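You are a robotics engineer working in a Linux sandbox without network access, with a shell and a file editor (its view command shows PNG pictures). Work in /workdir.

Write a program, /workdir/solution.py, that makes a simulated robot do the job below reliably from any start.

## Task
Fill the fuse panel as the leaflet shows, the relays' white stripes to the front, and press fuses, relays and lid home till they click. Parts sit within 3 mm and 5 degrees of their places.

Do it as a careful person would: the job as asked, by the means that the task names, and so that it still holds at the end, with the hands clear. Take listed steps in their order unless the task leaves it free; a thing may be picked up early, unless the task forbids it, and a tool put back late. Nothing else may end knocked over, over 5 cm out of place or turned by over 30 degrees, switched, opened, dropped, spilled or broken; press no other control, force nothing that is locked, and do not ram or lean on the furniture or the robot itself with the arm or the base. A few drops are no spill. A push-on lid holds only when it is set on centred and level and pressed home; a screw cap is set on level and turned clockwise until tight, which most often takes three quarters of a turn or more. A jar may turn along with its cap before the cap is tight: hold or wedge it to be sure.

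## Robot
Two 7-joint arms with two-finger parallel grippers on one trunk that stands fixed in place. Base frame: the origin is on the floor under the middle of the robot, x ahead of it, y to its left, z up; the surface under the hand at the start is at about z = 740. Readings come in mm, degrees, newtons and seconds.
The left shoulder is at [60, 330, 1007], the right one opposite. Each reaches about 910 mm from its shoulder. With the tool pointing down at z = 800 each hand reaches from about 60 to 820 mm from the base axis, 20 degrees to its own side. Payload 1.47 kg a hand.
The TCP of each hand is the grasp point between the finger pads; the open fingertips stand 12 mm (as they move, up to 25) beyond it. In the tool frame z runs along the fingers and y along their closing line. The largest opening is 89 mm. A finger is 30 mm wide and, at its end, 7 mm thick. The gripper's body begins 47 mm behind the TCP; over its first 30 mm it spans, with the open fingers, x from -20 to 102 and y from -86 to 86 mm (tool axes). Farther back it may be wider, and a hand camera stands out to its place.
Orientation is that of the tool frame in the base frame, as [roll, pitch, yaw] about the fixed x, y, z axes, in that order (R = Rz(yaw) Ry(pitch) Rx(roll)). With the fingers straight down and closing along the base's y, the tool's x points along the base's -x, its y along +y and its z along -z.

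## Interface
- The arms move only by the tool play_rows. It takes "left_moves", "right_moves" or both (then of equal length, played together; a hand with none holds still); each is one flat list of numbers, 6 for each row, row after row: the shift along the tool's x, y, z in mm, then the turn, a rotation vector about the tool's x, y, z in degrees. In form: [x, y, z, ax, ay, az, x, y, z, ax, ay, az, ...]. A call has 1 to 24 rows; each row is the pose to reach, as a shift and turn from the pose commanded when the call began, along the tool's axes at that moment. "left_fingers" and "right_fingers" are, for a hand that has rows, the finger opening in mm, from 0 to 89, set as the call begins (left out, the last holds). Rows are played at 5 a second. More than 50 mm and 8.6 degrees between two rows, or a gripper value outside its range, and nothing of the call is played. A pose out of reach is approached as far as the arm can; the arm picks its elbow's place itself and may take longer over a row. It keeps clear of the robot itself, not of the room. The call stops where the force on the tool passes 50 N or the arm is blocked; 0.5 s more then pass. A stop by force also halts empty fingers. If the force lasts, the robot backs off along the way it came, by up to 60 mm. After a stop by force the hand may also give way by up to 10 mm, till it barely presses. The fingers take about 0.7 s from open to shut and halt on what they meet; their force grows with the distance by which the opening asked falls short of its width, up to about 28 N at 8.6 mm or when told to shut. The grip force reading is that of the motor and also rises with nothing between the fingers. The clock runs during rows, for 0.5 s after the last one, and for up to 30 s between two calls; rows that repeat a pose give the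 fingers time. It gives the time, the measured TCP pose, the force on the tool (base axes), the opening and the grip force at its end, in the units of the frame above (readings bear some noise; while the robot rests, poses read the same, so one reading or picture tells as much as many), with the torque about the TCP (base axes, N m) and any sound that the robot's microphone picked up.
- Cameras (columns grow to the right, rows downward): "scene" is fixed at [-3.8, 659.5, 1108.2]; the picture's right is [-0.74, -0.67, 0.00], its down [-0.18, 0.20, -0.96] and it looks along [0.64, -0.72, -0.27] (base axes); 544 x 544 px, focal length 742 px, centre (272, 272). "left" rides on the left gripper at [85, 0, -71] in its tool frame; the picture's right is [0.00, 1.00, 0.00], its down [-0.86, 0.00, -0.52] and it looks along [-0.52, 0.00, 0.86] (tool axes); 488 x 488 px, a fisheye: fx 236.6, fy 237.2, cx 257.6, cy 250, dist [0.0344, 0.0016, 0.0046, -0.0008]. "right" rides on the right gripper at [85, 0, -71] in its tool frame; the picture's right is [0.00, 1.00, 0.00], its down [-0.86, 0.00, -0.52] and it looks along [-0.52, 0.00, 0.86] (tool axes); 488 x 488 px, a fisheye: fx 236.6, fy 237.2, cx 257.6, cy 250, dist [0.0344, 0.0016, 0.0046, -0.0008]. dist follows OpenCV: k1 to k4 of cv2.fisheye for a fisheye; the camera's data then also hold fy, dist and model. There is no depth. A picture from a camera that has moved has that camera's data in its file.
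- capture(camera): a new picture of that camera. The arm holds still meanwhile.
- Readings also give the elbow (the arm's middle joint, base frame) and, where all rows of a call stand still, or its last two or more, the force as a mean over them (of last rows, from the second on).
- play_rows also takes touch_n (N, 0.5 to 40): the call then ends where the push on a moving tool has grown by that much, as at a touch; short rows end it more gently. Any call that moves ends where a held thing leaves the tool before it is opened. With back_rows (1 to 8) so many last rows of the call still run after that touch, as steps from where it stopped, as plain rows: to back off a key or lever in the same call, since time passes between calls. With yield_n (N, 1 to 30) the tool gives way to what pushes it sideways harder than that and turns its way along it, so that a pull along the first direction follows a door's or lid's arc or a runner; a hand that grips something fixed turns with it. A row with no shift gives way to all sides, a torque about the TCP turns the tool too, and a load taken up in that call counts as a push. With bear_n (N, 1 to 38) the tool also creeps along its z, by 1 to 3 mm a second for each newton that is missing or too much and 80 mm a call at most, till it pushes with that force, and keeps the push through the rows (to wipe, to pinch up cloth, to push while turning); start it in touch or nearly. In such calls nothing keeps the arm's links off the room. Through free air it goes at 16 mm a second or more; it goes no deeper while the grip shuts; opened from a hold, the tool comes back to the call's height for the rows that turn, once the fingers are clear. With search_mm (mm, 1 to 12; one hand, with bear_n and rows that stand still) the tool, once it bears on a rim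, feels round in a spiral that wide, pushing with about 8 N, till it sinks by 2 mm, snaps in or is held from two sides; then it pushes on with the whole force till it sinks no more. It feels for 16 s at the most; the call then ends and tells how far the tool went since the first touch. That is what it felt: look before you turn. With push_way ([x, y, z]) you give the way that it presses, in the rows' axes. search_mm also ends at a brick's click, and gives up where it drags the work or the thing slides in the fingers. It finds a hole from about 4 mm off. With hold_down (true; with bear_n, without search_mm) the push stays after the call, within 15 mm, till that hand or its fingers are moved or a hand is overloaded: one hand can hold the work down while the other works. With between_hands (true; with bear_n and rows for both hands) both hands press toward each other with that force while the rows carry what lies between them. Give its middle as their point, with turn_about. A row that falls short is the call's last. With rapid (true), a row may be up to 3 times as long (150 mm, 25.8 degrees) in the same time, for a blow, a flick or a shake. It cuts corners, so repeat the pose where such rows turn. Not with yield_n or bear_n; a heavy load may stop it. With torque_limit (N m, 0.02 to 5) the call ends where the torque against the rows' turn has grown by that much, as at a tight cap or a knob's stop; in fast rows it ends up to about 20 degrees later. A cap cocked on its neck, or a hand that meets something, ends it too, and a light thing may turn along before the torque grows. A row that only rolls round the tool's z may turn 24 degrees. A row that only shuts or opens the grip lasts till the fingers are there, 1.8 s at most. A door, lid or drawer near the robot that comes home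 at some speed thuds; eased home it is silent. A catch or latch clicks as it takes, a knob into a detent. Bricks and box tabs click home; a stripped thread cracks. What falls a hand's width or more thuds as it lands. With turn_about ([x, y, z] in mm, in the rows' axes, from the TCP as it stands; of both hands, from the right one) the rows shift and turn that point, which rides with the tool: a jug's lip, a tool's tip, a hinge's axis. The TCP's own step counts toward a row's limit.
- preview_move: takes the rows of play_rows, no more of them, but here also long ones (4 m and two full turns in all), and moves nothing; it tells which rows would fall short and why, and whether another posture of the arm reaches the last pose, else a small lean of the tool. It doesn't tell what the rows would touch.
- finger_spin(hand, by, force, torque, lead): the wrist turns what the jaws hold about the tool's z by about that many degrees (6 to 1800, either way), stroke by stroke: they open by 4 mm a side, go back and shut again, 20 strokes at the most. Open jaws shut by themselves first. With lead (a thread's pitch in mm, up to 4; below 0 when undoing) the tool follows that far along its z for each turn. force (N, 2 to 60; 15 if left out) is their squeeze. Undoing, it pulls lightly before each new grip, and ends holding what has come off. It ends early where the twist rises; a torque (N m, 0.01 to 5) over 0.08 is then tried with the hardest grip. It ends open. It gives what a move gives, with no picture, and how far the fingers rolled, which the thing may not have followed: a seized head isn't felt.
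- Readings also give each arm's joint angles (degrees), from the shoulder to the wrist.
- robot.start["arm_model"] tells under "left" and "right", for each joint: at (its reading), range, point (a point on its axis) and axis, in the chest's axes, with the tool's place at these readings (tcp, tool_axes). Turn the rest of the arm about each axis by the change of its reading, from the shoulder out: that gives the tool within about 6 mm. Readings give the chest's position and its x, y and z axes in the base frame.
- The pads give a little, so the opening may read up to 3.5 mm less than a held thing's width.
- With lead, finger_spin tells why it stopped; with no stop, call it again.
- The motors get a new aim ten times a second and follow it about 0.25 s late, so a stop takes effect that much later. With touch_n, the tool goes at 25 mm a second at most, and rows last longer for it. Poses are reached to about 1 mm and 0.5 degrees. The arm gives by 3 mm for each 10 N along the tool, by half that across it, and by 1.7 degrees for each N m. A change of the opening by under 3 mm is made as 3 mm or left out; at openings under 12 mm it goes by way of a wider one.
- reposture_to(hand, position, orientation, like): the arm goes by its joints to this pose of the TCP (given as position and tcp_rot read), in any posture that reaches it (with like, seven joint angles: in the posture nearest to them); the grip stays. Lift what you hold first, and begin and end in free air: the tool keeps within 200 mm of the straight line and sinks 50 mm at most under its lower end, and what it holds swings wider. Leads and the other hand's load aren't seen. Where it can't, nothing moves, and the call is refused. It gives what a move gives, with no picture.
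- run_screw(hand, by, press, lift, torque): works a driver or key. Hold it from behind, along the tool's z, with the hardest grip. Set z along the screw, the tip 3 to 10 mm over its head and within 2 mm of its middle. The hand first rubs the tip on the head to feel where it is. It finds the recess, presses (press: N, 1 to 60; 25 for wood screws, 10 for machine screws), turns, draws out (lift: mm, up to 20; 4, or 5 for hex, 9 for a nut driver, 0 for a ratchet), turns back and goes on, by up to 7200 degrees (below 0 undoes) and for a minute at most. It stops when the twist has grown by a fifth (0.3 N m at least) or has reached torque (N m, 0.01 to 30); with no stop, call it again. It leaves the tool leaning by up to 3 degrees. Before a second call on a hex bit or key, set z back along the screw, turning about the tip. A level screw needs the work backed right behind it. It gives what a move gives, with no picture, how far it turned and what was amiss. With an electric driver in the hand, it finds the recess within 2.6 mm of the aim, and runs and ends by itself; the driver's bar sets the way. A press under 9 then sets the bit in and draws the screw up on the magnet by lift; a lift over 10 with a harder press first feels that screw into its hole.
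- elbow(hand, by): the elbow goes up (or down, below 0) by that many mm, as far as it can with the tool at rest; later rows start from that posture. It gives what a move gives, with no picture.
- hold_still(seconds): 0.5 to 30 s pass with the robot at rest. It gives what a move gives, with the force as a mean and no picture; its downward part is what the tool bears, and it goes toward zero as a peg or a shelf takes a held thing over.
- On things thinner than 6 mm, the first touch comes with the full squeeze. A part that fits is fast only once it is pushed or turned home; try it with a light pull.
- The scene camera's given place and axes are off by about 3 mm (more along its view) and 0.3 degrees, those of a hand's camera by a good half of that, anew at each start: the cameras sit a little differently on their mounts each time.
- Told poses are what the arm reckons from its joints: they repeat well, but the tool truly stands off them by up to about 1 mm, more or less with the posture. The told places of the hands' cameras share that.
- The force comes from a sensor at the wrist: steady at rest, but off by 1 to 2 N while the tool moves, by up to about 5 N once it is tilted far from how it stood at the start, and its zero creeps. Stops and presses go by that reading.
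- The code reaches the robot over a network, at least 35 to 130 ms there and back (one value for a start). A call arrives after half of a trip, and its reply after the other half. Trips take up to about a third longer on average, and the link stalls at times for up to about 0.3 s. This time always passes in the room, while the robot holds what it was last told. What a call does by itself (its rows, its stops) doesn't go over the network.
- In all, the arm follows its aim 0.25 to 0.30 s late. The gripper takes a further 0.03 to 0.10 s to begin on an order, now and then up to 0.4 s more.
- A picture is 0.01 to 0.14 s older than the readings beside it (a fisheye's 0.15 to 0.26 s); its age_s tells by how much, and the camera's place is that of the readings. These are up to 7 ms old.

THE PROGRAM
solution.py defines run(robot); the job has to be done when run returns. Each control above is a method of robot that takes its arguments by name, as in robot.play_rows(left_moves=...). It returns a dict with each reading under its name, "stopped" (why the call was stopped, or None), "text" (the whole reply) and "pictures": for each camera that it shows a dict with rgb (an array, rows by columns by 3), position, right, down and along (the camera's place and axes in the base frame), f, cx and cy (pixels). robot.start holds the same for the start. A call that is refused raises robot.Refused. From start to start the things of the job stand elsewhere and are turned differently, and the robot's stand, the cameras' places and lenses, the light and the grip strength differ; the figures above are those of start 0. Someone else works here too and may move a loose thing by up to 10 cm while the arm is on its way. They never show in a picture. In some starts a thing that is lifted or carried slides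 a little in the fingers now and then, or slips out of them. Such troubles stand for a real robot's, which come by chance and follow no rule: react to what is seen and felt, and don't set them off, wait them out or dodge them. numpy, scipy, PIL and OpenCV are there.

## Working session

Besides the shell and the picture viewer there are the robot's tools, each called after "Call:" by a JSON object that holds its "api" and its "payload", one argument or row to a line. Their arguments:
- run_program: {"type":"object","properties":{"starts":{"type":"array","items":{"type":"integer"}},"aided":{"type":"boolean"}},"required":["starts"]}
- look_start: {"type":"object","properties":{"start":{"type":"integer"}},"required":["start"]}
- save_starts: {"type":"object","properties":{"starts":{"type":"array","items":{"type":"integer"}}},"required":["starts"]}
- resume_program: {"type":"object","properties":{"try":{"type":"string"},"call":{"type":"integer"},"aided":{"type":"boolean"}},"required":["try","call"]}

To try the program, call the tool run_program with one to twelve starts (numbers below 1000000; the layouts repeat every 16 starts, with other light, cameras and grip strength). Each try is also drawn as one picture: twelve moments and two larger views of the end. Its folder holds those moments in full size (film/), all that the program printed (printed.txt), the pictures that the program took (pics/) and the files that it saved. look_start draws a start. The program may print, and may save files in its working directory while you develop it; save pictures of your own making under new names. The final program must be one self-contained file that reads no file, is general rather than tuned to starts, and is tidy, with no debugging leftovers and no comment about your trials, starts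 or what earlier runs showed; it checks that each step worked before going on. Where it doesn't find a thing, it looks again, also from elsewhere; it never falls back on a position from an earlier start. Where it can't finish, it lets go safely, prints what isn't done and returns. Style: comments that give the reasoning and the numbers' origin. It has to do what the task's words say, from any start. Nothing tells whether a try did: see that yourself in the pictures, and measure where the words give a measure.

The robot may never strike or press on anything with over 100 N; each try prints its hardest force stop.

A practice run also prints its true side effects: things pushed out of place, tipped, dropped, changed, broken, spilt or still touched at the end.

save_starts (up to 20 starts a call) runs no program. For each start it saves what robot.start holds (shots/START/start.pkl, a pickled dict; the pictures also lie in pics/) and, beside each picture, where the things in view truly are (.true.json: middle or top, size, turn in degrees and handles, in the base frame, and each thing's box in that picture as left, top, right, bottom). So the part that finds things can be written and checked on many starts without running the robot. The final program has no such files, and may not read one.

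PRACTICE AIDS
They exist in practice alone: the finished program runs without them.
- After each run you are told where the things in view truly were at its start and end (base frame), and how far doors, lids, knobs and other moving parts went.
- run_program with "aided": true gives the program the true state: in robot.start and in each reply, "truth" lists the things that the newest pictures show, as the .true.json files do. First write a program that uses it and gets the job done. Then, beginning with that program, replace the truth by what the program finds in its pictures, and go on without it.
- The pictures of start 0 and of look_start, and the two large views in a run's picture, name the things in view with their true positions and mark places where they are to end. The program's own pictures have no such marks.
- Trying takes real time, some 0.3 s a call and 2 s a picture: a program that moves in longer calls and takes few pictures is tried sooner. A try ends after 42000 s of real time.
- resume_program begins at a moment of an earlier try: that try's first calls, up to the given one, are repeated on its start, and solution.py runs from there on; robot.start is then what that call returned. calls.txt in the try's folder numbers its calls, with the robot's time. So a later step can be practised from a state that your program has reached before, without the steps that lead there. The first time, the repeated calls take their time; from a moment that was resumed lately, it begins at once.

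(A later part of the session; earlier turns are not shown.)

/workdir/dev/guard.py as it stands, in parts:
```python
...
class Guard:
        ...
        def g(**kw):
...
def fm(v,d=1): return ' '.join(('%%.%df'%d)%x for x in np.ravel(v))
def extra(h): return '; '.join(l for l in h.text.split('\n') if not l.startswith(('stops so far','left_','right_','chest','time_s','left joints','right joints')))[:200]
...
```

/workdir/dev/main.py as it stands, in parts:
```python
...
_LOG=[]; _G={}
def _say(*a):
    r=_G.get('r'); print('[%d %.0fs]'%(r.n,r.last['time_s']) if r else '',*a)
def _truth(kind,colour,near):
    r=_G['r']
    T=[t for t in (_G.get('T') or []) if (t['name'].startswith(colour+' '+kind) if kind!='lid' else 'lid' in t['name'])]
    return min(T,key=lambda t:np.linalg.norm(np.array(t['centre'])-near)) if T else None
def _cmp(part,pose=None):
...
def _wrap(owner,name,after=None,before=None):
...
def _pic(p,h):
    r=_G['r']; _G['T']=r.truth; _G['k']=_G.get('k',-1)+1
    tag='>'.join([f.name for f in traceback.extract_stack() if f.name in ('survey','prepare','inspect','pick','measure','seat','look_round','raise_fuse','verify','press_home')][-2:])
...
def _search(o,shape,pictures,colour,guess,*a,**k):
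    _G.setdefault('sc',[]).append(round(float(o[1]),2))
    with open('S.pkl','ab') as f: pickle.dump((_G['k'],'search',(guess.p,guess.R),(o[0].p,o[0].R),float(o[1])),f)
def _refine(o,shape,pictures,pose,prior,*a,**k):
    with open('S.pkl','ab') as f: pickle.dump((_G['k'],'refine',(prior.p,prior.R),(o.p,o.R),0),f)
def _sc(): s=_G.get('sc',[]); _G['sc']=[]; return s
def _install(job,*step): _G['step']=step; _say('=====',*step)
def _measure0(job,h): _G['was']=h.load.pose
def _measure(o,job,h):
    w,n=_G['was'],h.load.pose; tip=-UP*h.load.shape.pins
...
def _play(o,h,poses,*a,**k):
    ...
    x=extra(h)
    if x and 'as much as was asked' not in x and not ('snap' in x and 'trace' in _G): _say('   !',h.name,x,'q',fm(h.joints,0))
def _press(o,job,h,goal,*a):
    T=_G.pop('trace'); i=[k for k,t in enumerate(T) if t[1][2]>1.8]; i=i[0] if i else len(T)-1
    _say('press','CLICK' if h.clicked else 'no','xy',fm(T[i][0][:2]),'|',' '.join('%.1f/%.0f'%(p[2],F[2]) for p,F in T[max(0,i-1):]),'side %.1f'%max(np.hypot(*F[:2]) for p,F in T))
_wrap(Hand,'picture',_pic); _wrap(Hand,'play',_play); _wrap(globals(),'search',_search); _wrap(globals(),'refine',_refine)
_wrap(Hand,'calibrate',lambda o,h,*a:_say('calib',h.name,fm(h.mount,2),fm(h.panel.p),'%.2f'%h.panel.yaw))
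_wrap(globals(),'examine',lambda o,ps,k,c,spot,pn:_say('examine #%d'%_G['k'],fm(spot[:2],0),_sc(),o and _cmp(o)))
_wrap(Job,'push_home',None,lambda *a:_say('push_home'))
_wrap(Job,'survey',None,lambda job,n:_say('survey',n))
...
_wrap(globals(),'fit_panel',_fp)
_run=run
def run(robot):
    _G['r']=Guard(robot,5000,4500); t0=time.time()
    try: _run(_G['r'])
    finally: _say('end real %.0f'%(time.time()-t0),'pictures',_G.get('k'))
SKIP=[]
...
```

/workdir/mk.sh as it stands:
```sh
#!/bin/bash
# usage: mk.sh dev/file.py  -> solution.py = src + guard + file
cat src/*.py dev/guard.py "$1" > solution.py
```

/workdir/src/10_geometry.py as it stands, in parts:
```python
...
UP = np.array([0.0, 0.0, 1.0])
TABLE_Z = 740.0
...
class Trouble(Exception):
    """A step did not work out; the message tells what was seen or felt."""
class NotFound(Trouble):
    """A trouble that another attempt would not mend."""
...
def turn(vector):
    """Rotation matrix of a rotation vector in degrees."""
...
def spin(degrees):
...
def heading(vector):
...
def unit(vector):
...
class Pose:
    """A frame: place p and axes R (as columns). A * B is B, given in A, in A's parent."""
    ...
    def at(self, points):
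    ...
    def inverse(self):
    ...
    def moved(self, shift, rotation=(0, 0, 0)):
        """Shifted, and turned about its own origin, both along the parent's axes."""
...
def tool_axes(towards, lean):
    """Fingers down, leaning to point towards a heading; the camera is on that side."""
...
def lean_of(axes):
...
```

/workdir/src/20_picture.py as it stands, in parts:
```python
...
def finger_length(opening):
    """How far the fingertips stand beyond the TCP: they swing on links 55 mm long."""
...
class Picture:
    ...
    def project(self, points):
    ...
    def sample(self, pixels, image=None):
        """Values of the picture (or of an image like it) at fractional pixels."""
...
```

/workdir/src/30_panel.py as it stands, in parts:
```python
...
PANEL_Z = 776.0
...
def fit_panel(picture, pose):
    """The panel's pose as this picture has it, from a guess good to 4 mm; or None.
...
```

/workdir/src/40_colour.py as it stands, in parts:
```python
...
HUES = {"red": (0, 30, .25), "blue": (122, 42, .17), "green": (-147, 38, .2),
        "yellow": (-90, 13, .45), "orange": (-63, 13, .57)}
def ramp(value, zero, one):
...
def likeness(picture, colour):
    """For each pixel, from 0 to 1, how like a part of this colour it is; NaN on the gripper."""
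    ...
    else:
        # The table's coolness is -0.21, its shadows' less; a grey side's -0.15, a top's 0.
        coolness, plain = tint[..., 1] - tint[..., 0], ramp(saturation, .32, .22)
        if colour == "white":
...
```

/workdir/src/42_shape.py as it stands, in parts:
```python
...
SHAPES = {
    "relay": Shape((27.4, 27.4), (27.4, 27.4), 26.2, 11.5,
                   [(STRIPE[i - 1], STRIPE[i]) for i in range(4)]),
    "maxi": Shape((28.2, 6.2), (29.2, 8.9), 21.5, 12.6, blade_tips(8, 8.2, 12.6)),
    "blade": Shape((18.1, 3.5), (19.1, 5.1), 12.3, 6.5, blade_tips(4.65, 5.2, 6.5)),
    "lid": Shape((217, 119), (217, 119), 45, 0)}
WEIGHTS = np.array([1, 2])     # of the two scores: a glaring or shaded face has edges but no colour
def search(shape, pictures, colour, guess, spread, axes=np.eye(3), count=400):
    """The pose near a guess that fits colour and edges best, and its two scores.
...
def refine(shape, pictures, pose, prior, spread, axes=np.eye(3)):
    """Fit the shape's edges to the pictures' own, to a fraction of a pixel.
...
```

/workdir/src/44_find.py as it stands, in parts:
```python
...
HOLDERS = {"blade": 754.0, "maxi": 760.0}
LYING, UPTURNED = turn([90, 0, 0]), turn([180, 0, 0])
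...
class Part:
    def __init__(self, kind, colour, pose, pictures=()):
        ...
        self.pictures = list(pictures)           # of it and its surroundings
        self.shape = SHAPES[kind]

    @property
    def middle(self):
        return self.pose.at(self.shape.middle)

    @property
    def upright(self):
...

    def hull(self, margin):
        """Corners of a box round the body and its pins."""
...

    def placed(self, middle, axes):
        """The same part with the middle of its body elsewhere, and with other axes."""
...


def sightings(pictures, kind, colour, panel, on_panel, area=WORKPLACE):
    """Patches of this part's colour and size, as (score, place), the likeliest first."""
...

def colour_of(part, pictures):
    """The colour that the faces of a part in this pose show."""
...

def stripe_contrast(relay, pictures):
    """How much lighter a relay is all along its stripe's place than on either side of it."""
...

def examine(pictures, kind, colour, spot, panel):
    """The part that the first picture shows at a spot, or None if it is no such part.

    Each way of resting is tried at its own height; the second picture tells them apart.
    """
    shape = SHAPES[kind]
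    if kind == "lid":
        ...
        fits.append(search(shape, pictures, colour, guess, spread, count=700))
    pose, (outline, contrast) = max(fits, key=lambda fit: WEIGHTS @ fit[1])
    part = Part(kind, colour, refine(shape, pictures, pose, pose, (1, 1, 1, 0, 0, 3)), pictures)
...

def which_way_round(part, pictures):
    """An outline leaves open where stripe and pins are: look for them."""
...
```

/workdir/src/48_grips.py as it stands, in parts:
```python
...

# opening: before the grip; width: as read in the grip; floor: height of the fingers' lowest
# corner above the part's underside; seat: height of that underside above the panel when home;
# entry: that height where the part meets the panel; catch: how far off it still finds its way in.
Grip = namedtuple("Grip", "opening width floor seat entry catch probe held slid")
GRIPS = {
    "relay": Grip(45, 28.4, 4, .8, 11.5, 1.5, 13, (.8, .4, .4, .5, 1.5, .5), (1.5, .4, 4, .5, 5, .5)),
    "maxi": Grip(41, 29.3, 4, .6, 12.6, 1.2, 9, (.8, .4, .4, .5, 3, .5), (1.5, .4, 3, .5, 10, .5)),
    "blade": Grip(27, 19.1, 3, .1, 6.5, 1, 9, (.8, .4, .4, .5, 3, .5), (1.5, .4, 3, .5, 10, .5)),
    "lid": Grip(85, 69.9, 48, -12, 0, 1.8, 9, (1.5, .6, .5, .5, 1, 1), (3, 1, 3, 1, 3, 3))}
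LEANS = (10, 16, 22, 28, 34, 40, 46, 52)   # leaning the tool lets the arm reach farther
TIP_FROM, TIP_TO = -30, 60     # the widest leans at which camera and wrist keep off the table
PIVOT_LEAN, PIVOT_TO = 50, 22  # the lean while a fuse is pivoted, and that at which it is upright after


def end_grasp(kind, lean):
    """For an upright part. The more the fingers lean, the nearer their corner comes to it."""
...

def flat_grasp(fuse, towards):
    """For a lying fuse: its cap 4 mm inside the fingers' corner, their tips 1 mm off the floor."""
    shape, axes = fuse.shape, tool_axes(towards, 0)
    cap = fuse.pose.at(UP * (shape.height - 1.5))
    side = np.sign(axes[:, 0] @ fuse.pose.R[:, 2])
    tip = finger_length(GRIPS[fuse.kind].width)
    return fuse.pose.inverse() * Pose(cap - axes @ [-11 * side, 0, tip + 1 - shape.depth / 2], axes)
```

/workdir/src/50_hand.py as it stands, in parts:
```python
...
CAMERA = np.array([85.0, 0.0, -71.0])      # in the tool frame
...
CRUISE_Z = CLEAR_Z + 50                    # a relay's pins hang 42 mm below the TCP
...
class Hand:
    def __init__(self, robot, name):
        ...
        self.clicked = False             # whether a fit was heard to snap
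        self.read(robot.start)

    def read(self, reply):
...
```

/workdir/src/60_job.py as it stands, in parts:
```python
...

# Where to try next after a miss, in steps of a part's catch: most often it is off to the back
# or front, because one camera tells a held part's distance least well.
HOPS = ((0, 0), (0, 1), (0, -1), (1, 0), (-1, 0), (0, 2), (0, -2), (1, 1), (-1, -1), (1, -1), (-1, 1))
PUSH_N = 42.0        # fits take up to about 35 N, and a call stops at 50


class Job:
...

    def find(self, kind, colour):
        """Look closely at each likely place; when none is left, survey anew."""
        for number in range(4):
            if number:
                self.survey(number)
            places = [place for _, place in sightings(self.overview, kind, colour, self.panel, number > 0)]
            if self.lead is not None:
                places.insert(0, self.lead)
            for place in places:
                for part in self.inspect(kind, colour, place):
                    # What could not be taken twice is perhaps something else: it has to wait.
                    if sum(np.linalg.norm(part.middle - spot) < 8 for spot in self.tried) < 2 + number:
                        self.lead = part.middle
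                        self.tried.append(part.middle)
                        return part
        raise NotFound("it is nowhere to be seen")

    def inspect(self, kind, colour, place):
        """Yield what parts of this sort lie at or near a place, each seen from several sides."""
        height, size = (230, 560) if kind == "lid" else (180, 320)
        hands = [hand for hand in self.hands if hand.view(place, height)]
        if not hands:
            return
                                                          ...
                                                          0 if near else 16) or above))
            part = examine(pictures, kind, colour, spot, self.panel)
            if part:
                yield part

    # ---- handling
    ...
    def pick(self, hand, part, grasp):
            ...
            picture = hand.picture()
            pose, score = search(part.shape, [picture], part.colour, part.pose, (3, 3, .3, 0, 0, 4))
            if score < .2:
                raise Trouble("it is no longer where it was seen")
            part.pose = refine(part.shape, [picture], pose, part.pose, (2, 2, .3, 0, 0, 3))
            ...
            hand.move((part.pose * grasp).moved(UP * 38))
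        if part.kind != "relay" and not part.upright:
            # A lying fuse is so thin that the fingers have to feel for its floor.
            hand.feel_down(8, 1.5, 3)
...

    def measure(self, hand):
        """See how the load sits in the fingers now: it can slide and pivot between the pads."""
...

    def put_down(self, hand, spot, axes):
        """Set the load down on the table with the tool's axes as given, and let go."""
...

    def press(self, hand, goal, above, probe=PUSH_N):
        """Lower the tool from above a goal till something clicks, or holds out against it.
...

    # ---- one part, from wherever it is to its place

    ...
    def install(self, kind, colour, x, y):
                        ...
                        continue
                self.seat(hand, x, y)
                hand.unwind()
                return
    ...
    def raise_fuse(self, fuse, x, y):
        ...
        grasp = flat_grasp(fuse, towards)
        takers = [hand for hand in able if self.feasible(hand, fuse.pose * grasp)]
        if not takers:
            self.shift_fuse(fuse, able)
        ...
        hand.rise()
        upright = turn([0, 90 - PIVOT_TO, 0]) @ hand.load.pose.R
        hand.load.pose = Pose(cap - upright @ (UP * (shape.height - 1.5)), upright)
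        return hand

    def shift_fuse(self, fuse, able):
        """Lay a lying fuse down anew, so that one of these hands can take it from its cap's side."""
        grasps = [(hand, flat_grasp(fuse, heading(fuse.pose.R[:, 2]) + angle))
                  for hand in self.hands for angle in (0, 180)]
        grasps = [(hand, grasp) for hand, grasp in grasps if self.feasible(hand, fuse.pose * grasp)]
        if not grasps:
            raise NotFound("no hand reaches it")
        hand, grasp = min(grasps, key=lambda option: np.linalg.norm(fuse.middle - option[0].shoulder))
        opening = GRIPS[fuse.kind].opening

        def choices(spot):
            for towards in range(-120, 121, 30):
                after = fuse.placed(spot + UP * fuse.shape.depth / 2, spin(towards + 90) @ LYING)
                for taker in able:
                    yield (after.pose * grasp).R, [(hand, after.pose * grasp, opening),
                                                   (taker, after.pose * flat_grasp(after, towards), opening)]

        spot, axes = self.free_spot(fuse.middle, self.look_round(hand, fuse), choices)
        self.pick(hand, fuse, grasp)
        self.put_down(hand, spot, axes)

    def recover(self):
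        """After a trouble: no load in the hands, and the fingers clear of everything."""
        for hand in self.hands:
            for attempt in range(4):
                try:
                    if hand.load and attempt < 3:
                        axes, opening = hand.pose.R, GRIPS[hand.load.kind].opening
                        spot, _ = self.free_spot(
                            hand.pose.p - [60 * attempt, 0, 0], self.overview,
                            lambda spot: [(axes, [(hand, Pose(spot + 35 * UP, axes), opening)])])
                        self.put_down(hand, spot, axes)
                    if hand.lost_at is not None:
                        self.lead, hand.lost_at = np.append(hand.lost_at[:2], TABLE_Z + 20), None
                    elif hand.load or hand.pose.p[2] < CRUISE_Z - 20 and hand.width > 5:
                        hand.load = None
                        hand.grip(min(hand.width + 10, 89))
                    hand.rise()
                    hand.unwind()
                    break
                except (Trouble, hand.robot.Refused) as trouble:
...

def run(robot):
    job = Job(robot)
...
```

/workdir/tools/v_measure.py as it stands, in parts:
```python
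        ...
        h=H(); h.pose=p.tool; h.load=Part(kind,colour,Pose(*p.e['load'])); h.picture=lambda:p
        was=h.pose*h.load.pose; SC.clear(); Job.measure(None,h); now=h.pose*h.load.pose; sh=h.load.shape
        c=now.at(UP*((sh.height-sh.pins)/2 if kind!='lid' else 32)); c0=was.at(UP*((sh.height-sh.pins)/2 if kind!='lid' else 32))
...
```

```bash
cd /workdir && python3 - <<'E'
s=open('src/44_find.py').read()
old=s[s.index("def colour_of"):s.index("def stripe_contrast")]
new='''def shows_colour(part, pictures):
    """How surely, from 0 to 1, the faces of a part in this pose have its colour."""
    votes, shade = dict.fromkeys([*HUES, "white", "grey"], 0), []
    points, normals = part.pose.at(part.shape.patches), part.shape.normals @ part.pose.R.T
    for picture in pictures:
        pixels = picture.project(points)
        facing = np.einsum("fpk,fk->fp", unit(picture.pose.p - points), normals)
        facing *= picture.sample(pixels, picture.clear)
        for colour in votes:
            like = picture.sample(pixels, likeness(picture, colour))
            votes[colour] += np.nansum(like * ramp(facing, .1, 1))
        # Level faces may glare, and the top is lettered: only plain, upright sides tell the shade.
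        plain = (abs(normals[:4, 2:]) < .5) & (facing[:4] > .15)
        shade += list(picture.sample(pixels[:4], picture.colours)[plain][:, 2])
    hue = max(HUES, key=votes.get)
    if votes[hue] > .4 * votes["grey"]:
        return float(hue == part.colour)
    if part.colour == "white":
        return ramp(votes["white"] / (votes["grey"] + 1e-3), .1, .5)
    if part.colour == "grey":      # grey sides have a lightness of -0.25 to -0.55, black ones below -0.75
        return ramp(np.median(shade or [-1]), -.8, -.45)
    return float(part.colour == "black")         # the grey relay is in its place before that is asked


'''
s=s.replace(old,new)
old=s[s.index("def examine"):s.index("    shape = SHAPES[kind]\n    if kind == \"lid\"")]
s=s.replace(old,'''def examine(pictures, kind, colour, spot, panel):
    """How surely (0 to 1) the first picture shows such a part at a spot, and that part.

    Each way of resting is tried at its own height; the second picture tells them apart.
    """
''')
old=s[s.index("    pose, (outline, contrast) = max"):s.index("def which_way_round")]
s=s.replace(old,'''    pose, scores = max(fits, key=lambda fit: WEIGHTS @ fit[1])
    part = Part(kind, colour, refine(shape, pictures, pose, pose, (1, 1, 1, 0, 0, 3)), pictures)
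    if kind == "relay" or abs(part.pose.R[2, 2]) < .5:
        part = which_way_round(part, pictures)
    # True parts score 1.4 to 3. The panel's print comes to 1.7, and other things to 1.2.
    x, y, z = panel.inverse().at(part.middle)
    at_panel = abs(x) < 112 and abs(y) < 62
    fit = ramp(WEIGHTS @ scores, *((1.4, 2.1) if at_panel else (1, 1.5))) * ramp(scores[0], .1, .25)
    if abs(x) < 103 and abs(y) < 54 and z < 0:
        fit = 0
    return min(fit, shows_colour(part, pictures)), part


''')
open('src/44_find.py','w').write(s)

s=open('src/48_grips.py').read()
old=s[s.index("# opening: before"):s.index("LEANS =")]
s=s.replace(old,'''# opening: before the grip; width: as read in the grip; floor: height of the fingers' lowest
# corner above the part's underside; seat: height of that underside above the panel when home;
# entry: the way from where the part meets the panel till it is home; hop: a little less than
# the width of its funnel; probe: the force at which a part that has found its way has given.
Grip = namedtuple("Grip", "opening width floor seat entry hop probe")
GRIPS = {"relay": Grip(45, 28.4, 4, .8, 10.7, 1.9, 13),
         "maxi": Grip(41, 29.3, 4, .6, 12, 1.6, 9),
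         "blade": Grip(27, 19.1, 2, .1, 6.4, 1.3, 9),
         "lid": Grip(85, 69.9, 48, -12, 12, 2.2, 9)}
# How far a load may be off the planned grasp (spreads for search: ahead, along the closing line
# and up), as it is taken, and once it has slid or pivoted between the pads.
TAKEN, SLID = (2.5, .4, .6, .5, 2, .5), (2.5, .6, 4, .5, 10, .5)
''')
old=s[s.index("def flat_grasp"):]
s=s.replace(old,'''def flat_grasp(fuse, towards):
    """For a fallen fuse: its cap 4 mm inside the fingers' corner, their tips 1 mm off the floor."""
    shape, axes = fuse.shape, tool_axes(towards, 0)
    cap = fuse.pose.at(UP * (shape.height - 1.5))
    corner = 11 if axes[:, 0] @ fuse.pose.R[:, 2] < -.5 else -11
    tip = finger_length(GRIPS[fuse.kind].width) + 1 - (1.5 if fuse.upturned else shape.depth / 2)
    return fuse.pose.inverse() * Pose(cap - axes @ [corner, 0, tip], axes)
''')
open('src/48_grips.py','w').write(s)

s=open('src/44_find.py').read()
s=s.replace('''    def hull(self, margin):''','''    @property
    def upturned(self):
        return self.pose.R[2, 2] < -.5

    def hull(self, margin):''')
open('src/44_find.py','w').write(s)

s=open('src/60_job.py').read()
old=s[s.index("    def find(self"):s.index("    def inspect")]
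s=s.replace(old,'''    def find(self, kind, colour):
        """Look closely at each likely place; when none is left, survey anew and ask for less."""
        for number in range(4):
            if number:
                self.survey(number)
            places = [place for _, place in sightings(self.overview, kind, colour, self.panel, number > 0)]
            if self.lead is not None:
                places.insert(0, self.lead)
            best, least = None, .5 - .12 * number
            for sure, part in (found for place in places for found in self.inspect(kind, colour, place)):
                # What could not be taken twice is perhaps something else: it has to wait.
                if sure > least and sum(np.linalg.norm(part.middle - spot) < 8 for spot in self.tried) < 2 + number:
                    best, least = part, sure
                if least > .9:
                    break
            if best:
                self.lead = best.middle
                self.tried.append(best.middle)
                return best
        raise NotFound("it is nowhere to be seen")

''')
s=s.replace('''            part = examine(pictures, kind, colour, spot, self.panel)
            if part:
                yield part
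''','''            yield examine(pictures, kind, colour, spot, self.panel)
''')
s=s.replace('''            pose, score = search(part.shape, [picture], part.colour, part.pose, (3, 3, .3, 0, 0, 4))
            if score < .2:
''','''            pose, (outline, contrast) = search(part.shape, [picture], part.colour, part.pose, (3, 3, .3, 0, 0, 4))
            if contrast < .35 or (outline < .12 and part.colour in HUES):    # white turns grey in this shade
''')
s=s.replace("if part.kind != \"relay\" and not part.upright:\n            # A lying fuse is so thin","if part.kind != \"relay\" and not part.upright:\n            # A fallen fuse is so thin")
old=s[s.index("    def measure"):s.index("    def put_down")]
s=s.replace(old,'''    def measure(self, hand, loose):
        """See how the load sits in the fingers now: it can slide and pivot between the pads.

        One camera tells distance and pitch poorly, so the grasp tells those as long as that fits.
        """
        load, picture = hand.load, hand.picture()
        expected, axes = hand.pose * load.pose, spin(hand.pose.yaw)
        fits = [(spread, *search(load.shape, [picture], load.colour, expected, spread, axes))
                for spread in (TAKEN, SLID)]
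        spread, pose, scores = max(fits, key=lambda fit: WEIGHTS @ fit[2] + .25 * (fit[0] is TAKEN and not loose))
        if WEIGHTS @ scores > .8:
            load.pose = hand.pose.inverse() * refine(load.shape, [picture], pose, expected, spread, axes)

''')
old=s[s.index("    def press("):s.index("    # ---- one part, from")]
s=s.replace(old,'''    def press(self, hand, goal, start, entry, probe=PUSH_N):
        """Lower the tool from above a goal till something clicks, or holds out against it.

        The arm gives sideways under a push, which would pivot a part in the fingers, so each
        step makes up for that. What hasn't given way at the probing force is pushed no further.
        Gives the height of the first touch, and whether the thing went in.
        """
        hand.move(goal.moved(UP * start), step=10)
        hand.clicked, hand.tare = False, hand.force
        floor = PANEL_Z + .5 - goal.at(fingertips(hand.width))[:, 2].min()
        touch, anchor, yielded, last = None, None, np.zeros(2), 0
        for _ in range(60):
            force, off = hand.force - hand.tare, hand.pose.p - goal.p
            touch = off[2] if touch is None and force[2] > 1.8 else touch
            anchor = off if anchor is None and force[2] > 8 else anchor
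            inside = touch is not None and (off[2] < touch - .6 or off[2] < entry - 6)
            # The click comes 3 mm before home; with the tool much lower, the grip is only sliding.
            if (hand.clicked or hand.stopped or force[2] > (PUSH_N if inside else probe)
                    or off[2] < max(floor, min(touch or 0, 6) - 5.5)):
                break
            if touch is None:
                sideways = np.clip(-.6 * off[:2], -.6, .6) * (off[2] > entry + 2)
            else:
                # Yield to the funnel, then hold that place; and foresee what the next step needs.
                sideways = .27 * force[:2] + (0 if anchor is None else .7 * (anchor - off)[:2])
                sideways += (yielded + sideways) * np.clip(force[2] - last, 0, 2) / max(force[2], 5)
                yielded += sideways
            last = force[2]
            hand.play([hand.pose.moved([*sideways, -2.5 if touch is None and off[2] > entry + 5 else -1.7])])
        if not hand.stopped:                     # take the push off the way it came on
            hand.play([hand.pose.moved([*-.8 * yielded, .85 * force[2] / STIFFNESS])] * 2)
        for _ in range(3):
            force = hand.force - hand.tare
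            if force[2] < 2.5:
                break
            hand.play([hand.pose.moved([*.27 * force[:2], .7 * force[2] / STIFFNESS])])
        return touch, inside

    def resists(self, hand):
        """Whether the load holds out against a pull of 3 N."""
        hand.play([hand.pose.moved(UP * ((hand.force - hand.tare)[2] + 3.5) / STIFFNESS)] * 2)
        pull = -(hand.force - hand.tare)[2]
        hand.play([hand.pose.moved(-UP * max(pull, 0) / STIFFNESS)] * 2)
        return pull > 1.3

    def seat(self, hand, x, y, loose):
        """Bring the load to its socket, feel for the way in, and press it home."""
        load, grip = hand.load, GRIPS[hand.load.kind]
        for attempt in range(4):
            hand.travel(self.porch(hand, (x, y)))
            self.measure(hand, loose or attempt > 0)
            home = self.home(load.kind, x, y, hand.panel)
            hover = (home * load.pose.inverse()).moved(UP * (grip.entry + 14))
            if not (-8 < lean_of(hover.R) < 60 and hand.reaches(hover)):
                raise Trouble("it has turned in the fingers")
            hand.travel(hover)
            # Seen from here, socket and load share the errors of the arm and of the camera.
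            seen = load.kind != "lid" and fit_panel(hand.picture(), hand.panel)
            if seen:
                home = Pose(self.home(load.kind, x, y, seen).p, home.R)
            hops, start = list(HOPS), grip.entry + 11
            for number in range(len(HOPS)):
                goal = home * Pose([*np.multiply(hops.pop(0), grip.hop), 0]) * load.pose.inverse()
                touch, inside = self.press(hand, goal, start, grip.entry, grip.probe)
                # A fuse that isn't in would fall over when it is let go.
                if hand.clicked or inside and (load.kind not in HOLDERS or self.resists(hand)):
                    self.lead = home.at(load.shape.middle)
                    self.let_go(hand)
                    if not hand.clicked:
                        self.push_home(hand, load.kind, x, y)
                    self.seated.append(Part(load.kind, load.colour, home))
                    return
                hand.play([hand.pose.moved(UP * (goal.p[2] + start - hand.pose.p[2]))] * 2)
                # A miss tells the load's height, and with that its distance from the camera.
                error, start = (-6 if touch is None else touch) - grip.entry, grip.entry + 5
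                if abs(error) > 1.2 and load.kind != "lid":
                    sight = load.pose.p - CAMERA
                    load.pose = load.pose.moved(sight * error / -(hand.pose.R @ sight)[2])
                    hops = hops if number else list(HOPS)
                if inside or abs(error) > 5:     # it has moved in the fingers: look again
                    break
        raise Trouble("it does not find its way in")

    def push_home(self, holder, kind, x, y):
        """The grip gave way before the click: push on the part's top with the shut fingers."""
        def goal(hand, lean):
            # Their lowest corner is ahead of a narrow top, so the far one clears the relays.
            top = self.home(kind, x, y, hand.panel).at([0, 0, 64 if kind == "lid" else SHAPES[kind].height])
            axes = tool_axes(self.panel.yaw + 90, lean)
            return Pose(top - axes @ [-14 if kind == "relay" else -8, 0, finger_length(0)], axes)

        hand, lean = min(((hand, lean) for hand in self.hands for lean in (2, 6) + LEANS
                          if self.feasible(hand, goal(hand, lean))),
                         key=lambda option: option[1] + 12 * (option[0] is not holder))
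        start = GRIPS[kind].entry + 6
        self.only(hand).travel(goal(hand, lean).moved(UP * start), 0)
        for _ in range(2):
            self.press(hand, goal(hand, lean), start, 3)
            if hand.clicked:
                return hand.rise()
        raise Trouble("it does not click home")

''')
s=s.replace("self.seat(hand, x, y)\n","self.seat(hand, x, y, loose=not direct)\n")
s=s.replace('''        takers = [hand for hand in able if self.feasible(hand, fuse.pose * grasp)]
        if not takers:''','''        takers = [hand for hand in able if self.feasible(hand, fuse.pose * grasp)]
        if fuse.upturned or not takers:''')
s=s.replace('''        upright = turn([0, 90 - PIVOT_TO, 0]) @ hand.load.pose.R
''','''        upright = end_grasp(fuse.kind, PIVOT_TO).R.T
''')
old=s[s.index("    def shift_fuse"):s.index("def run(robot)")]
s=s.replace(old,'''    def shift_fuse(self, fuse, able):
        """Lay a fallen fuse down anew, so that one of these hands can take it from its cap's side."""
        across = heading(fuse.pose.R[:, 1 if fuse.upturned else 2])
        grasps = [(hand, flat_grasp(fuse, across + angle)) for hand in self.hands for angle in (0, 180)]
        grasps = [(hand, grasp) for hand, grasp in grasps if self.feasible(hand, fuse.pose * grasp)]
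        if not grasps:
            raise NotFound("no hand reaches it")
        hand, grasp = min(grasps, key=lambda option: np.linalg.norm(fuse.middle - option[0].shoulder))
        opening = GRIPS[fuse.kind].opening

        def choices(spot):
            for towards in range(-120, 121, 30):
                after = fuse.placed(spot + UP * fuse.shape.depth / 2, spin(towards + 90) @ LYING)
                # One that stood on its cap is let go aslant, and settles on its side.
                pose = Pose(spot + 28 * UP, tool_axes(towards, 55)) if fuse.upturned else after.pose * grasp
                for taker in able:
                    yield pose.R, [(hand, pose, opening), (taker, after.pose * flat_grasp(after, towards), opening)]

        spot, axes = self.free_spot(fuse.middle, self.look_round(hand, fuse), choices)
        self.pick(hand, fuse, grasp)
        self.put_down(hand, spot, axes)
        hand.unwind()

    def recover(self):
        """After a trouble: no load in the hands, and the fingers clear of everything."""
        for hand in self.hands:
            def choices(spot):
                axes = tool_axes(heading(spot - hand.shoulder), np.clip(lean_of(hand.pose.R), 0, 55))
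                yield axes, [(hand, Pose(spot + 35 * UP, axes), GRIPS[hand.load.kind].opening)]

            for attempt in range(4):
                try:
                    if hand.load and attempt < 3:
                        near = hand.pose.p - [60 * attempt, 0, 0]
                        self.put_down(hand, *self.free_spot(near, self.overview, choices))
                    if hand.lost_at is not None:
                        self.lead, hand.lost_at = np.append(hand.lost_at[:2], TABLE_Z + 20), None
                    elif hand.load or hand.pose.p[2] < CRUISE_Z - 20 and hand.width > 5:
                        hand.load = None
                        hand.grip(min(hand.width + 8, 89))
                    hand.rise()
                    hand.unwind()
                    break
                except (Trouble, hand.robot.Refused) as trouble:
                    print(f"While clearing the {hand.name} hand: {trouble}")


''')
s=s.replace("# Where to try next after a miss, in steps of a part's catch","# Where to try next after a miss, in a part's hops")
s=s.replace('''PUSH_N = 42.0        # fits take up to about 35 N, and a call stops at 50
''','''PUSH_N = 42.0        # fits take up to about 35 N, and a call stops at 50
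STIFFNESS = 1.15     # N/mm, of the arm against a downward push
''')
open('src/60_job.py','w').write(s)
s=open('src/50_hand.py').read()
s=s.replace('''        self.read(robot.start)
''','''        self.tare = np.zeros(3)          # the force that it read in free air before a push
        self.read(robot.start)
''')
open('src/50_hand.py','w').write(s)
E
python3 - <<'E'
exec(open('/workdir/tools/u.py').read())
# check that the pivoted pose equals the canonical end grasp's axes (up to the fuse's symmetry)
for flip in (0,180):
    f=Part('blade','red',Pose([500,0,742.5],spin(120)@LYING@spin(flip))); g=flat_grasp(f,heading(f.pose.R[:,2]))
    print((turn([0,90-PIVOT_TO,0])@g.inverse().R).round(2).tolist())
print(end_grasp('blade',PIVOT_TO).R.T.round(2).tolist())
E
```

```text
[[-0.0, -0.93, 0.37], [-1.0, -0.0, 0.0], [0.0, -0.37, -0.93]]
[[-0.0, 0.93, 0.37], [1.0, 0.0, 0.0], [-0.0, 0.37, -0.93]]
[[0.0, 0.93, 0.37], [1.0, -0.0, 0.0], [0.0, 0.37, -0.93]]
```

```bash
cd /workdir && python3 - <<'E'
s=open('dev/main.py').read()
s=s.replace('''def _say(*a):
    r=_G.get('r'); print('[%d %.0fs]'%(r.n,r.last['time_s']) if r else '',*a)
''','''_print=print
def _say(*a):
    r=_G.get('r')
    with open('trace.txt','a') as f: _print('[%d %.0fs]'%(r.n,r.last['time_s']) if r else '',*a,file=f)
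def print(*a): _say('>>>',*a)
''')
s=s.replace('''append(round(float(o[1]),2))''','''append('%.1f'%(WEIGHTS@o[1]))''').replace("(o[0].p,o[0].R),float(o[1]))","(o[0].p,o[0].R),float(WEIGHTS@o[1]))")
s=s.replace("def _sc(): s=_G.get('sc',[]); _G['sc']=[]; return s","def _sc(): s=_G.get('sc',[]); _G['sc']=[]; return '('+' '.join(s if len(s)<4 else sorted(s)[:-3:-1])+')'")
s=s.replace("def _measure0(job,h):","def _measure0(job,h,loose):").replace("def _measure(o,job,h):","def _measure(o,job,h,loose):")
s=s.replace("""_say('   !',h.name,x,'q',fm(h.joints,0))""","""_say('   !',h.name,x,'at',fm(h.pose.p,0),'lean %.0f head %.0f'%(lean_of(h.pose.R),h.pose.yaw),'q',fm(h.joints,0),'elbow',fm(_G['r'].last[h.name+'_elbow'],0))""")
s=s.replace("""' '.join('%.1f/%.0f'%(p[2],F[2]) for p,F in T[max(0,i-1):]),'side %.1f'%max(np.hypot(*F[:2]) for p,F in T))""",
"""' '.join('%.1f/%.0f'%(p[2],F[2]) for p,F in T[i:i+5]+T[i+6:-2:3]+[max(T,key=lambda t:t[1][2])]),'side %.1f'%max(np.hypot(*F[:2]) for p,F in T),'drift %.1f'%max(np.hypot(*(p-T[i][0])[:2]) for p,F in T[i:]),_st(goal.p))
def _st(near):
    t=_truth(*_G['step'][:2],near); return 'true %s t%s'%(fm(t['centre'],0),t['tilt']) if t else ''""")
s=s.replace("_say('press','CLICK' if h.clicked else 'no',","_say('press','CLICK' if h.clicked else 'in' if o[1] else 'miss',")
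s=s.replace("""lambda o,ps,k,c,spot,pn:_say('examine #%d'%_G['k'],fm(spot[:2],0),_sc(),o and _cmp(o)))""","""lambda o,ps,k,c,spot,pn:_say('examine',[p.k for p in ps],fm(spot[:2],0),_sc(),'sure %.2f'%o[0],_cmp(o[1])))""")
s=s.replace("""_G['k']=_G.get('k',-1)+1""","""p.k=_G['k']=_G.get('k',-1)+1""")
s=s.replace("""    r=_G['r']
    T=[t for t in (_G.get('T') or [])""","""    r=_G['r']
    T=[t for t in (r.truth or [])""")
s=s.replace("_wrap(Job,'push_home',None","_wrap(Job,'resists',lambda o,job,h:_say('  resists',o))\n_wrap(Job,'push_home',None")
s=s.replace("Guard(robot,5000,4500)","Guard(robot,4000,3300)")
s=s.replace("""    finally: _say('end real %.0f'%(time.time()-t0),'pictures',_G.get('k'))""","""    except BaseException: _say(traceback.format_exc()[-700:]); raise
    finally: _say('end real %.0f'%(time.time()-t0),'pictures',_G.get('k'),'step',_G.get('step'))""")
# trace slips, which raise before the after-hook
s=s.replace("_run=run\n","""_rec=Job.recover
def _recover(job):
    for h in job.hands:
        if h.lost_at is not None: _say('  lost at',fm(h.lost_at,0),h.name,extra(h))
    _rec(job)
Job.recover=_recover
_run=run
""")
open('dev/main.py','w').write(s)
E
./mk.sh dev/main.py && python3 -c "import solution" && python3 tools/t_ex.py 2>/dev/null; sed -i 's/Job.measure(None,h)/Job.measure(None,h,False)/; s/round(float(o\[1\]),2)/round(float(WEIGHTS@o[1]),2)/' tools/v_measure.py; python3 tools/v_measure.py blade 030_start1 030_start12 | cut -c1-170 | head -30
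```

```text
030_start1 76 red blade [2.25, 2.32] prior err [-0.4  0.1  1. ] err [0.5 0.1 0.9] tip [ 1.2  0.  -0.1] pitch -2.0 1
030_start1 83 orange blade [2.4, 2.42] prior err [ 4.9 -0.6  0.9] err [ 0.9 -0.6  0.9] tip [-4.1 -0.  -0. ] pitch 0.4 0
030_start1 88 yellow blade [1.96, 2.05] prior err [0. 0. 1.] err [0.6 0.  0.9] tip [ 0.8  0.  -0.2] pitch -1.7 1
030_start1 92 yellow blade [2.33, 2.51] prior err [2.4 0.5 1.2] err [-0.1  0.5  1.1] tip [-2.2 -0.  -0.1] pitch -1.8 11
030_start1 107 yellow blade [2.04, 2.08] prior err [-0.9  0.2 -0.5] err [ 0.1  0.2 -0.7] tip [ 0.9 -0.  -0.2] pitch 0.7 1
030_start1 138 yellow blade [2.28, 2.3] prior err [ 1.9 -0.1  3.4] err [ 2.7 -0.2  3.3] tip [ 1.4 -0.2 -0.1] pitch -3.0 6
030_start1 216 yellow blade [2.2, 2.29] prior err [4.6 0.2 5.3] err [4.2 0.2 5.1] tip [-0.7 -0.  -0.2] pitch 1.7 2
030_start1 221 blue blade [2.28, 2.3] prior err [-0.4 -0.1 -0.2] err [-0.  -0.1 -0.3] tip [ 0.5 -0.  -0.1] pitch -1.1 0
030_start1 226 blue blade [2.19, 2.2] prior err [-0.3  0.1 -0.4] err [-0.   0.1 -0.5] tip [ 0.6  0.  -0.1] pitch -2.2 1
030_start1 231 white blade [0.99, 1.31] prior err [ 0.7 -0.1  0.2] err [ 2.8 -0.   0. ] tip [9.3 0.1 3.1] pitch -49.7 0
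030_start1 236 red blade [2.35, 2.37] prior err [-1.   0.1  0. ] err [ 0.2  0.1 -0.2] tip [ 1.4  0.  -0.2] pitch -1.4 0
030_start1 338 yellow blade [1.06, 1.28] prior err [-60.9 -34.9  82.2] err [-69.6 -35.1  82. ] tip [-8.8 -0.1 -0.1] pitch 0.8 90
030_start12 80 red blade [2.26, 2.3] prior err [ 0.6 -0.2  0.5] err [ 1.7 -0.2  0.3] tip [ 1.  -0.  -0.2] pitch 0.4 0
030_start12 86 orange blade [2.2, 2.25] prior err [ 5.4 -0.2  0.3] err [ 0.4 -0.2  0.3] tip [-5.   0.   0.1] pitch -0.1 0
030_start12 92 yellow blade [2.0, 2.04] prior err [ 0.1  0.5 -0.4] err [ 0.5  0.5 -0.6] tip [ 0.5  0.  -0.2] pitch -1.0 0
030_start12 99 yellow blade [2.37, 2.6] prior err [ 1.9 -0.4  0.7] err [ 1.  -0.4  0.6] tip [-2.  0. -0.] pitch 6.8 1
030_start12 108 yellow blade [2.53, 2.55] prior err [ 2.1  0.4 -0.9] err [ 0.5  0.5 -0.9] tip [-1.9  0.1 -0. ] pitch 1.8 5
030_start12 115 yellow blade [2.36, 2.4] prior err [2.2 0.8 0.1] err [1.3 0.8 0.2] tip [-1.3  0.   0.1] pitch 3.0 7
030_start12 124 yellow blade [1.88, 2.05] prior err [3.2 0.2 6.6] err [4.6 0.2 6.4] tip [ 1.2 -0.  -0.3] pitch 0.9 1
030_start12 130 blue blade [2.22, 2.3] prior err [ 0.4  0.1 -0.6] err [ 0.3  0.1 -0.8] tip [ 0.3  0.  -0.1] pitch -2.0 0
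030_start12 135 blue blade [2.3, 2.33] prior err [ 2.2 -0.  -0.4] err [ 1.9 -0.  -0.6] tip [-0.1 -0.  -0.1] pitch -1.3 0
```

```bash
cd /workdir && cat > /tmp/w.py <<'E'
exec(open('/workdir/tools/u.py').read())
R=Run('030_start1'); ims=[]
for k in (231,236,83):
    p=R[k]; pose=p.tool*Pose(*p.e['load']); sh=SHAPES['blade']
    ims.append(overlay(p,sh,[pose],k=5,r=40)[:, :400]); ims[-1]=np.vstack([ims[-1],overlay(p,sh,[pose],k=5,r=40,cols=())]); 
    if k==231:
        c=p.project(pose.at(sh.middle)).round().astype(int); print(p.colours[c[1]-12:c[1]+14:4,c[0]+10]); 
        p.rgb=paint(p).astype(np.float32); ims.append(np.vstack([overlay(p,sh,[pose],k=5,r=40)]*2))
cv2.imwrite('/workdir/view/m.png',np.hstack(ims)[...,::-1])
E
python3 /tmp/w.py
```

```text
[[ 0.02 -0.02 -0.33]
 [ 0.01  0.   -0.5 ]
 [ 0.01 -0.03 -0.59]
 [ 0.02 -0.05 -0.66]
 [-0.    0.03 -0.9 ]
 [-0.    0.02 -0.87]
 [-0.01  0.01  0.02]]
```

View /workdir/view/m.png

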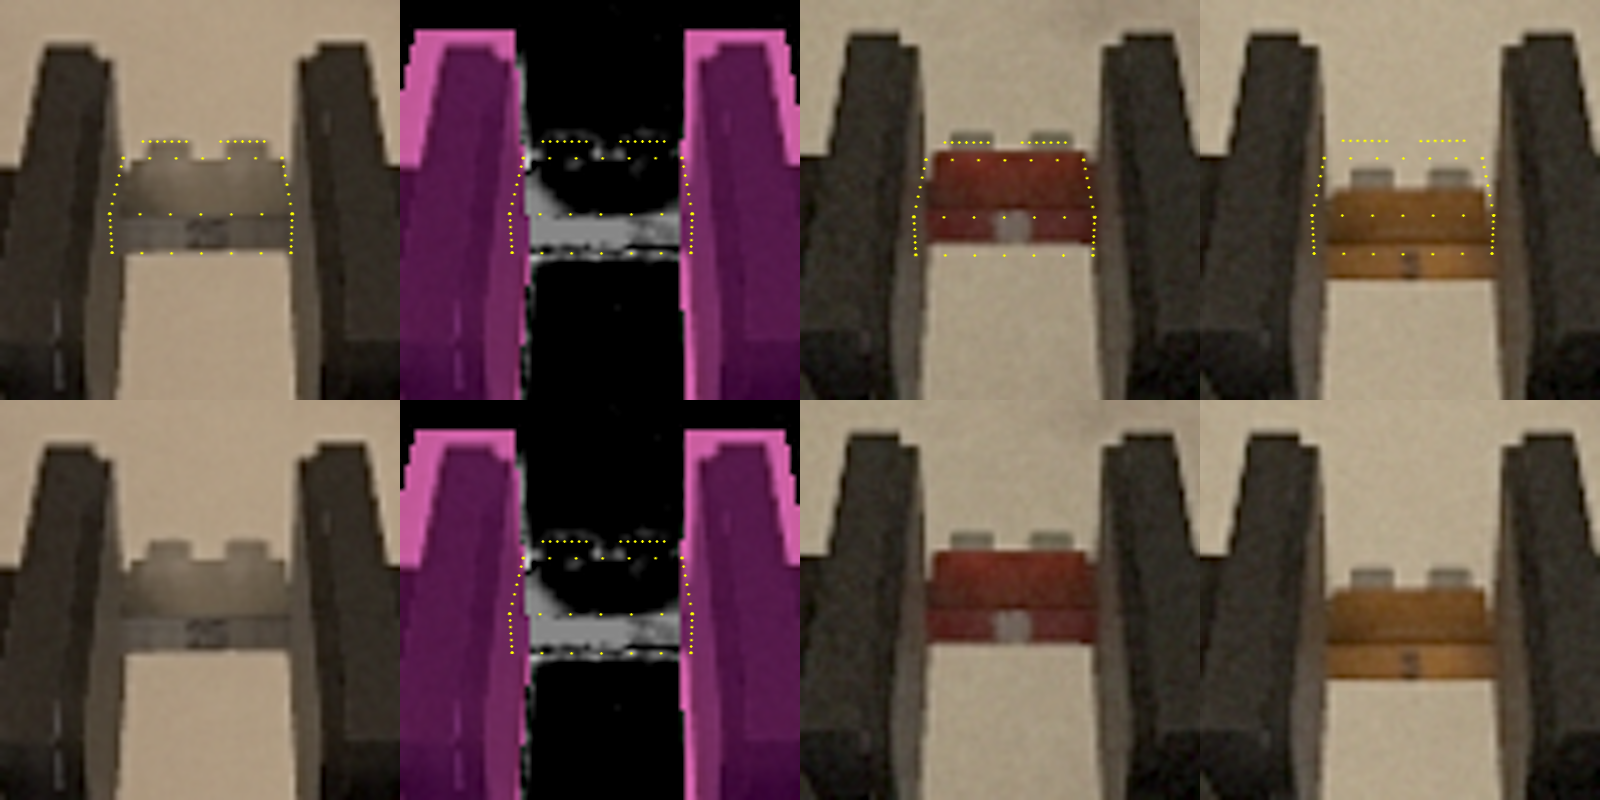

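```bash
cd /workdir && python3 - <<'E'
s=open('src/40_colour.py').read()
s=s.replace('''    else:
        # The table's coolness''','''    elif colour == "shaded":     # between the fingers, even white is just a darker table
        like = ramp(light, -.1, -.45)
    else:
        # The table's coolness''')
open('src/40_colour.py','w').write(s)
s=open('src/60_job.py').read()
s=s.replace('''        fits = [(spread, *search(load.shape, [picture], load.colour, expected, spread, axes))
''','''        colour = load.colour if load.colour in HUES else "shaded"
        fits = [(spread, *search(load.shape, [picture], colour, expected, spread, axes))
''')
open('src/60_job.py','w').write(s)
E
python3 tools/v_measure.py blade,relay 030_start1 030_start12 030_start2 029_start0 029_start9 | grep "white\|relay" | cut -c1-170 | head -30; ./mk.sh dev/main.py
```

```text
030_start1 19 black relay [1.98, 1.99] prior err [2.1 0.5 0. ] err [ 1.1  0.1 -0.7] tip [-0.2 -0.3 -0.7] pitch -2.3 1
030_start1 231 white blade [1.73, 1.73] prior err [ 0.7 -0.1  0.2] err [ 0.5 -0.1  0.1] tip [-0.1  0.  -0.1] pitch -0.1 0
030_start12 65 black relay [2.02, 2.16] prior err [ 0.4  0.6 -1.2] err [ 0.5  0.6 -1.7] tip [ 0.6 -0.  -0.6] pitch -1.5 0
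030_start2 30 black relay [2.01, 2.07] prior err [ 1.3 -0.8 -0.3] err [ 1.1 -1.  -0.7] tip [ 0.1 -0.3 -0.4] pitch -0.7 1
029_start0 19 grey relay [1.63, 1.78] prior err [-0.3 -0.4 -1.2] err [-0.4 -0.4 -1.4] tip [ 0.3  0.  -0.2] pitch -1.1 1
029_start0 37 black relay [0.77, 1.99] prior err [1.9 0.  0. ] err [-0.  -0.4 -0.5] tip [-1.4 -0.4 -0.6] pitch -1.6 2
029_start0 47 green relay [1.46, 1.76] prior err [ 0.1 -0.5 -0.5] err [-2.1 -0.2 -5.2] tip [-6.9  0.3 -4.1] pitch 14.7 1
029_start0 49 green relay [1.39, 1.83] prior err [ -1.3   0.5 -14.7] err [-0.6  0.5 -3. ] tip [ 0.5 -0.  11.8] pitch 0.9 3
029_start0 51 green relay [1.36, 1.76] prior err [ -0.6  -0.7 -16.3] err [-0.8 -0.6 -7.3] tip [4.  0.1 9.5] pitch -12.8 5
029_start9 29 grey relay [0.93, 1.69] prior err [-0.  -0.2 -0.6] err [ 5.  -0.2  4.1] tip [-3.2  0.   6.6] pitch 25.8 1
029_start9 71 black relay [1.69, 1.92] prior err [-0.1 -0.6 -0.5] err [ 0.6 -0.8 -0.9] tip [ 1.4 -0.2 -0.4] pitch -2.0 1
029_start9 89 green relay [1.1, 1.63] prior err [-0.5 -0.6 -0.8] err [-0.9 -0.8 -4. ] tip [-5.9 -0.2 -2.4] pitch 16.8 0
029_start9 91 green relay [1.31, 1.68] prior err [ -0.1  -0.2 -13.6] err [ 0.4 -0.2 -3. ] tip [ 0.4  0.  10.6] pitch 0.3 3
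029_start9 93 green relay [1.42, 1.62] prior err [  2.2  -0.3 -10.9] err [ -1.3  -0.3 -10.9] tip [-3.9  0.   0. ] pitch 1.3 6
```

```bash
cd /workdir && cat > /tmp/w.py <<'E'
exec(open('/workdir/tools/u.py').read())
ims=[]
for n,k in (('029_start0',47),('029_start9',29),('029_start9',89),('029_start0',37),('029_start0',19)):
    R=Run(n); p=R[k]; pose=p.tool*Pose(*p.e['load']); sh=SHAPES['relay']; col=p.e['step'][1]; col=col if col in HUES else 'shaded'
    fits=[search(sh,[p],col,pose,s,spin(p.tool.yaw)) for s in (TAKEN,SLID)]
    print(n,k,[f[1] for f in fits],sh.scores(pose.p[None],pose.R[None],p,np.dstack([likeness(p,col),p.colours]),.9))
    a=overlay(p,sh,[pose,fits[0][0],fits[1][0]],k=3,r=55); L=likeness(p,col)
    p.rgb=np.dstack([np.where(np.isnan(L),90,L*255),np.nan_to_num(L)*255,np.nan_to_num(L)*255]).astype(np.float32)
    ims.append(np.vstack([a,overlay(p,sh,[pose],k=3,r=55,cols=((0,0,255),))]))
cv2.imwrite('/workdir/view/m.png',np.hstack(ims)[...,::-1])
E
python3 /tmp/w.py
```

```text
029_start0 47 [array([0.45, 0.5 ]), array([0.55, 0.6 ])] (array([0.32]), array([0.53]))
029_start9 29 [array([0.45, 0.24]), array([0.57, 0.56])] (array([0.57]), array([0.45]))
029_start9 89 [array([0.47, 0.31]), array([0.54, 0.54])] (array([0.57]), array([0.52]))
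029_start0 37 [array([0.32, 0.23]), array([0.77, 0.61])] (array([-0.11]), array([0.2]))
029_start0 19 [array([0.71, 0.46]), array([0.76, 0.51])] (array([0.74]), array([0.53]))
```

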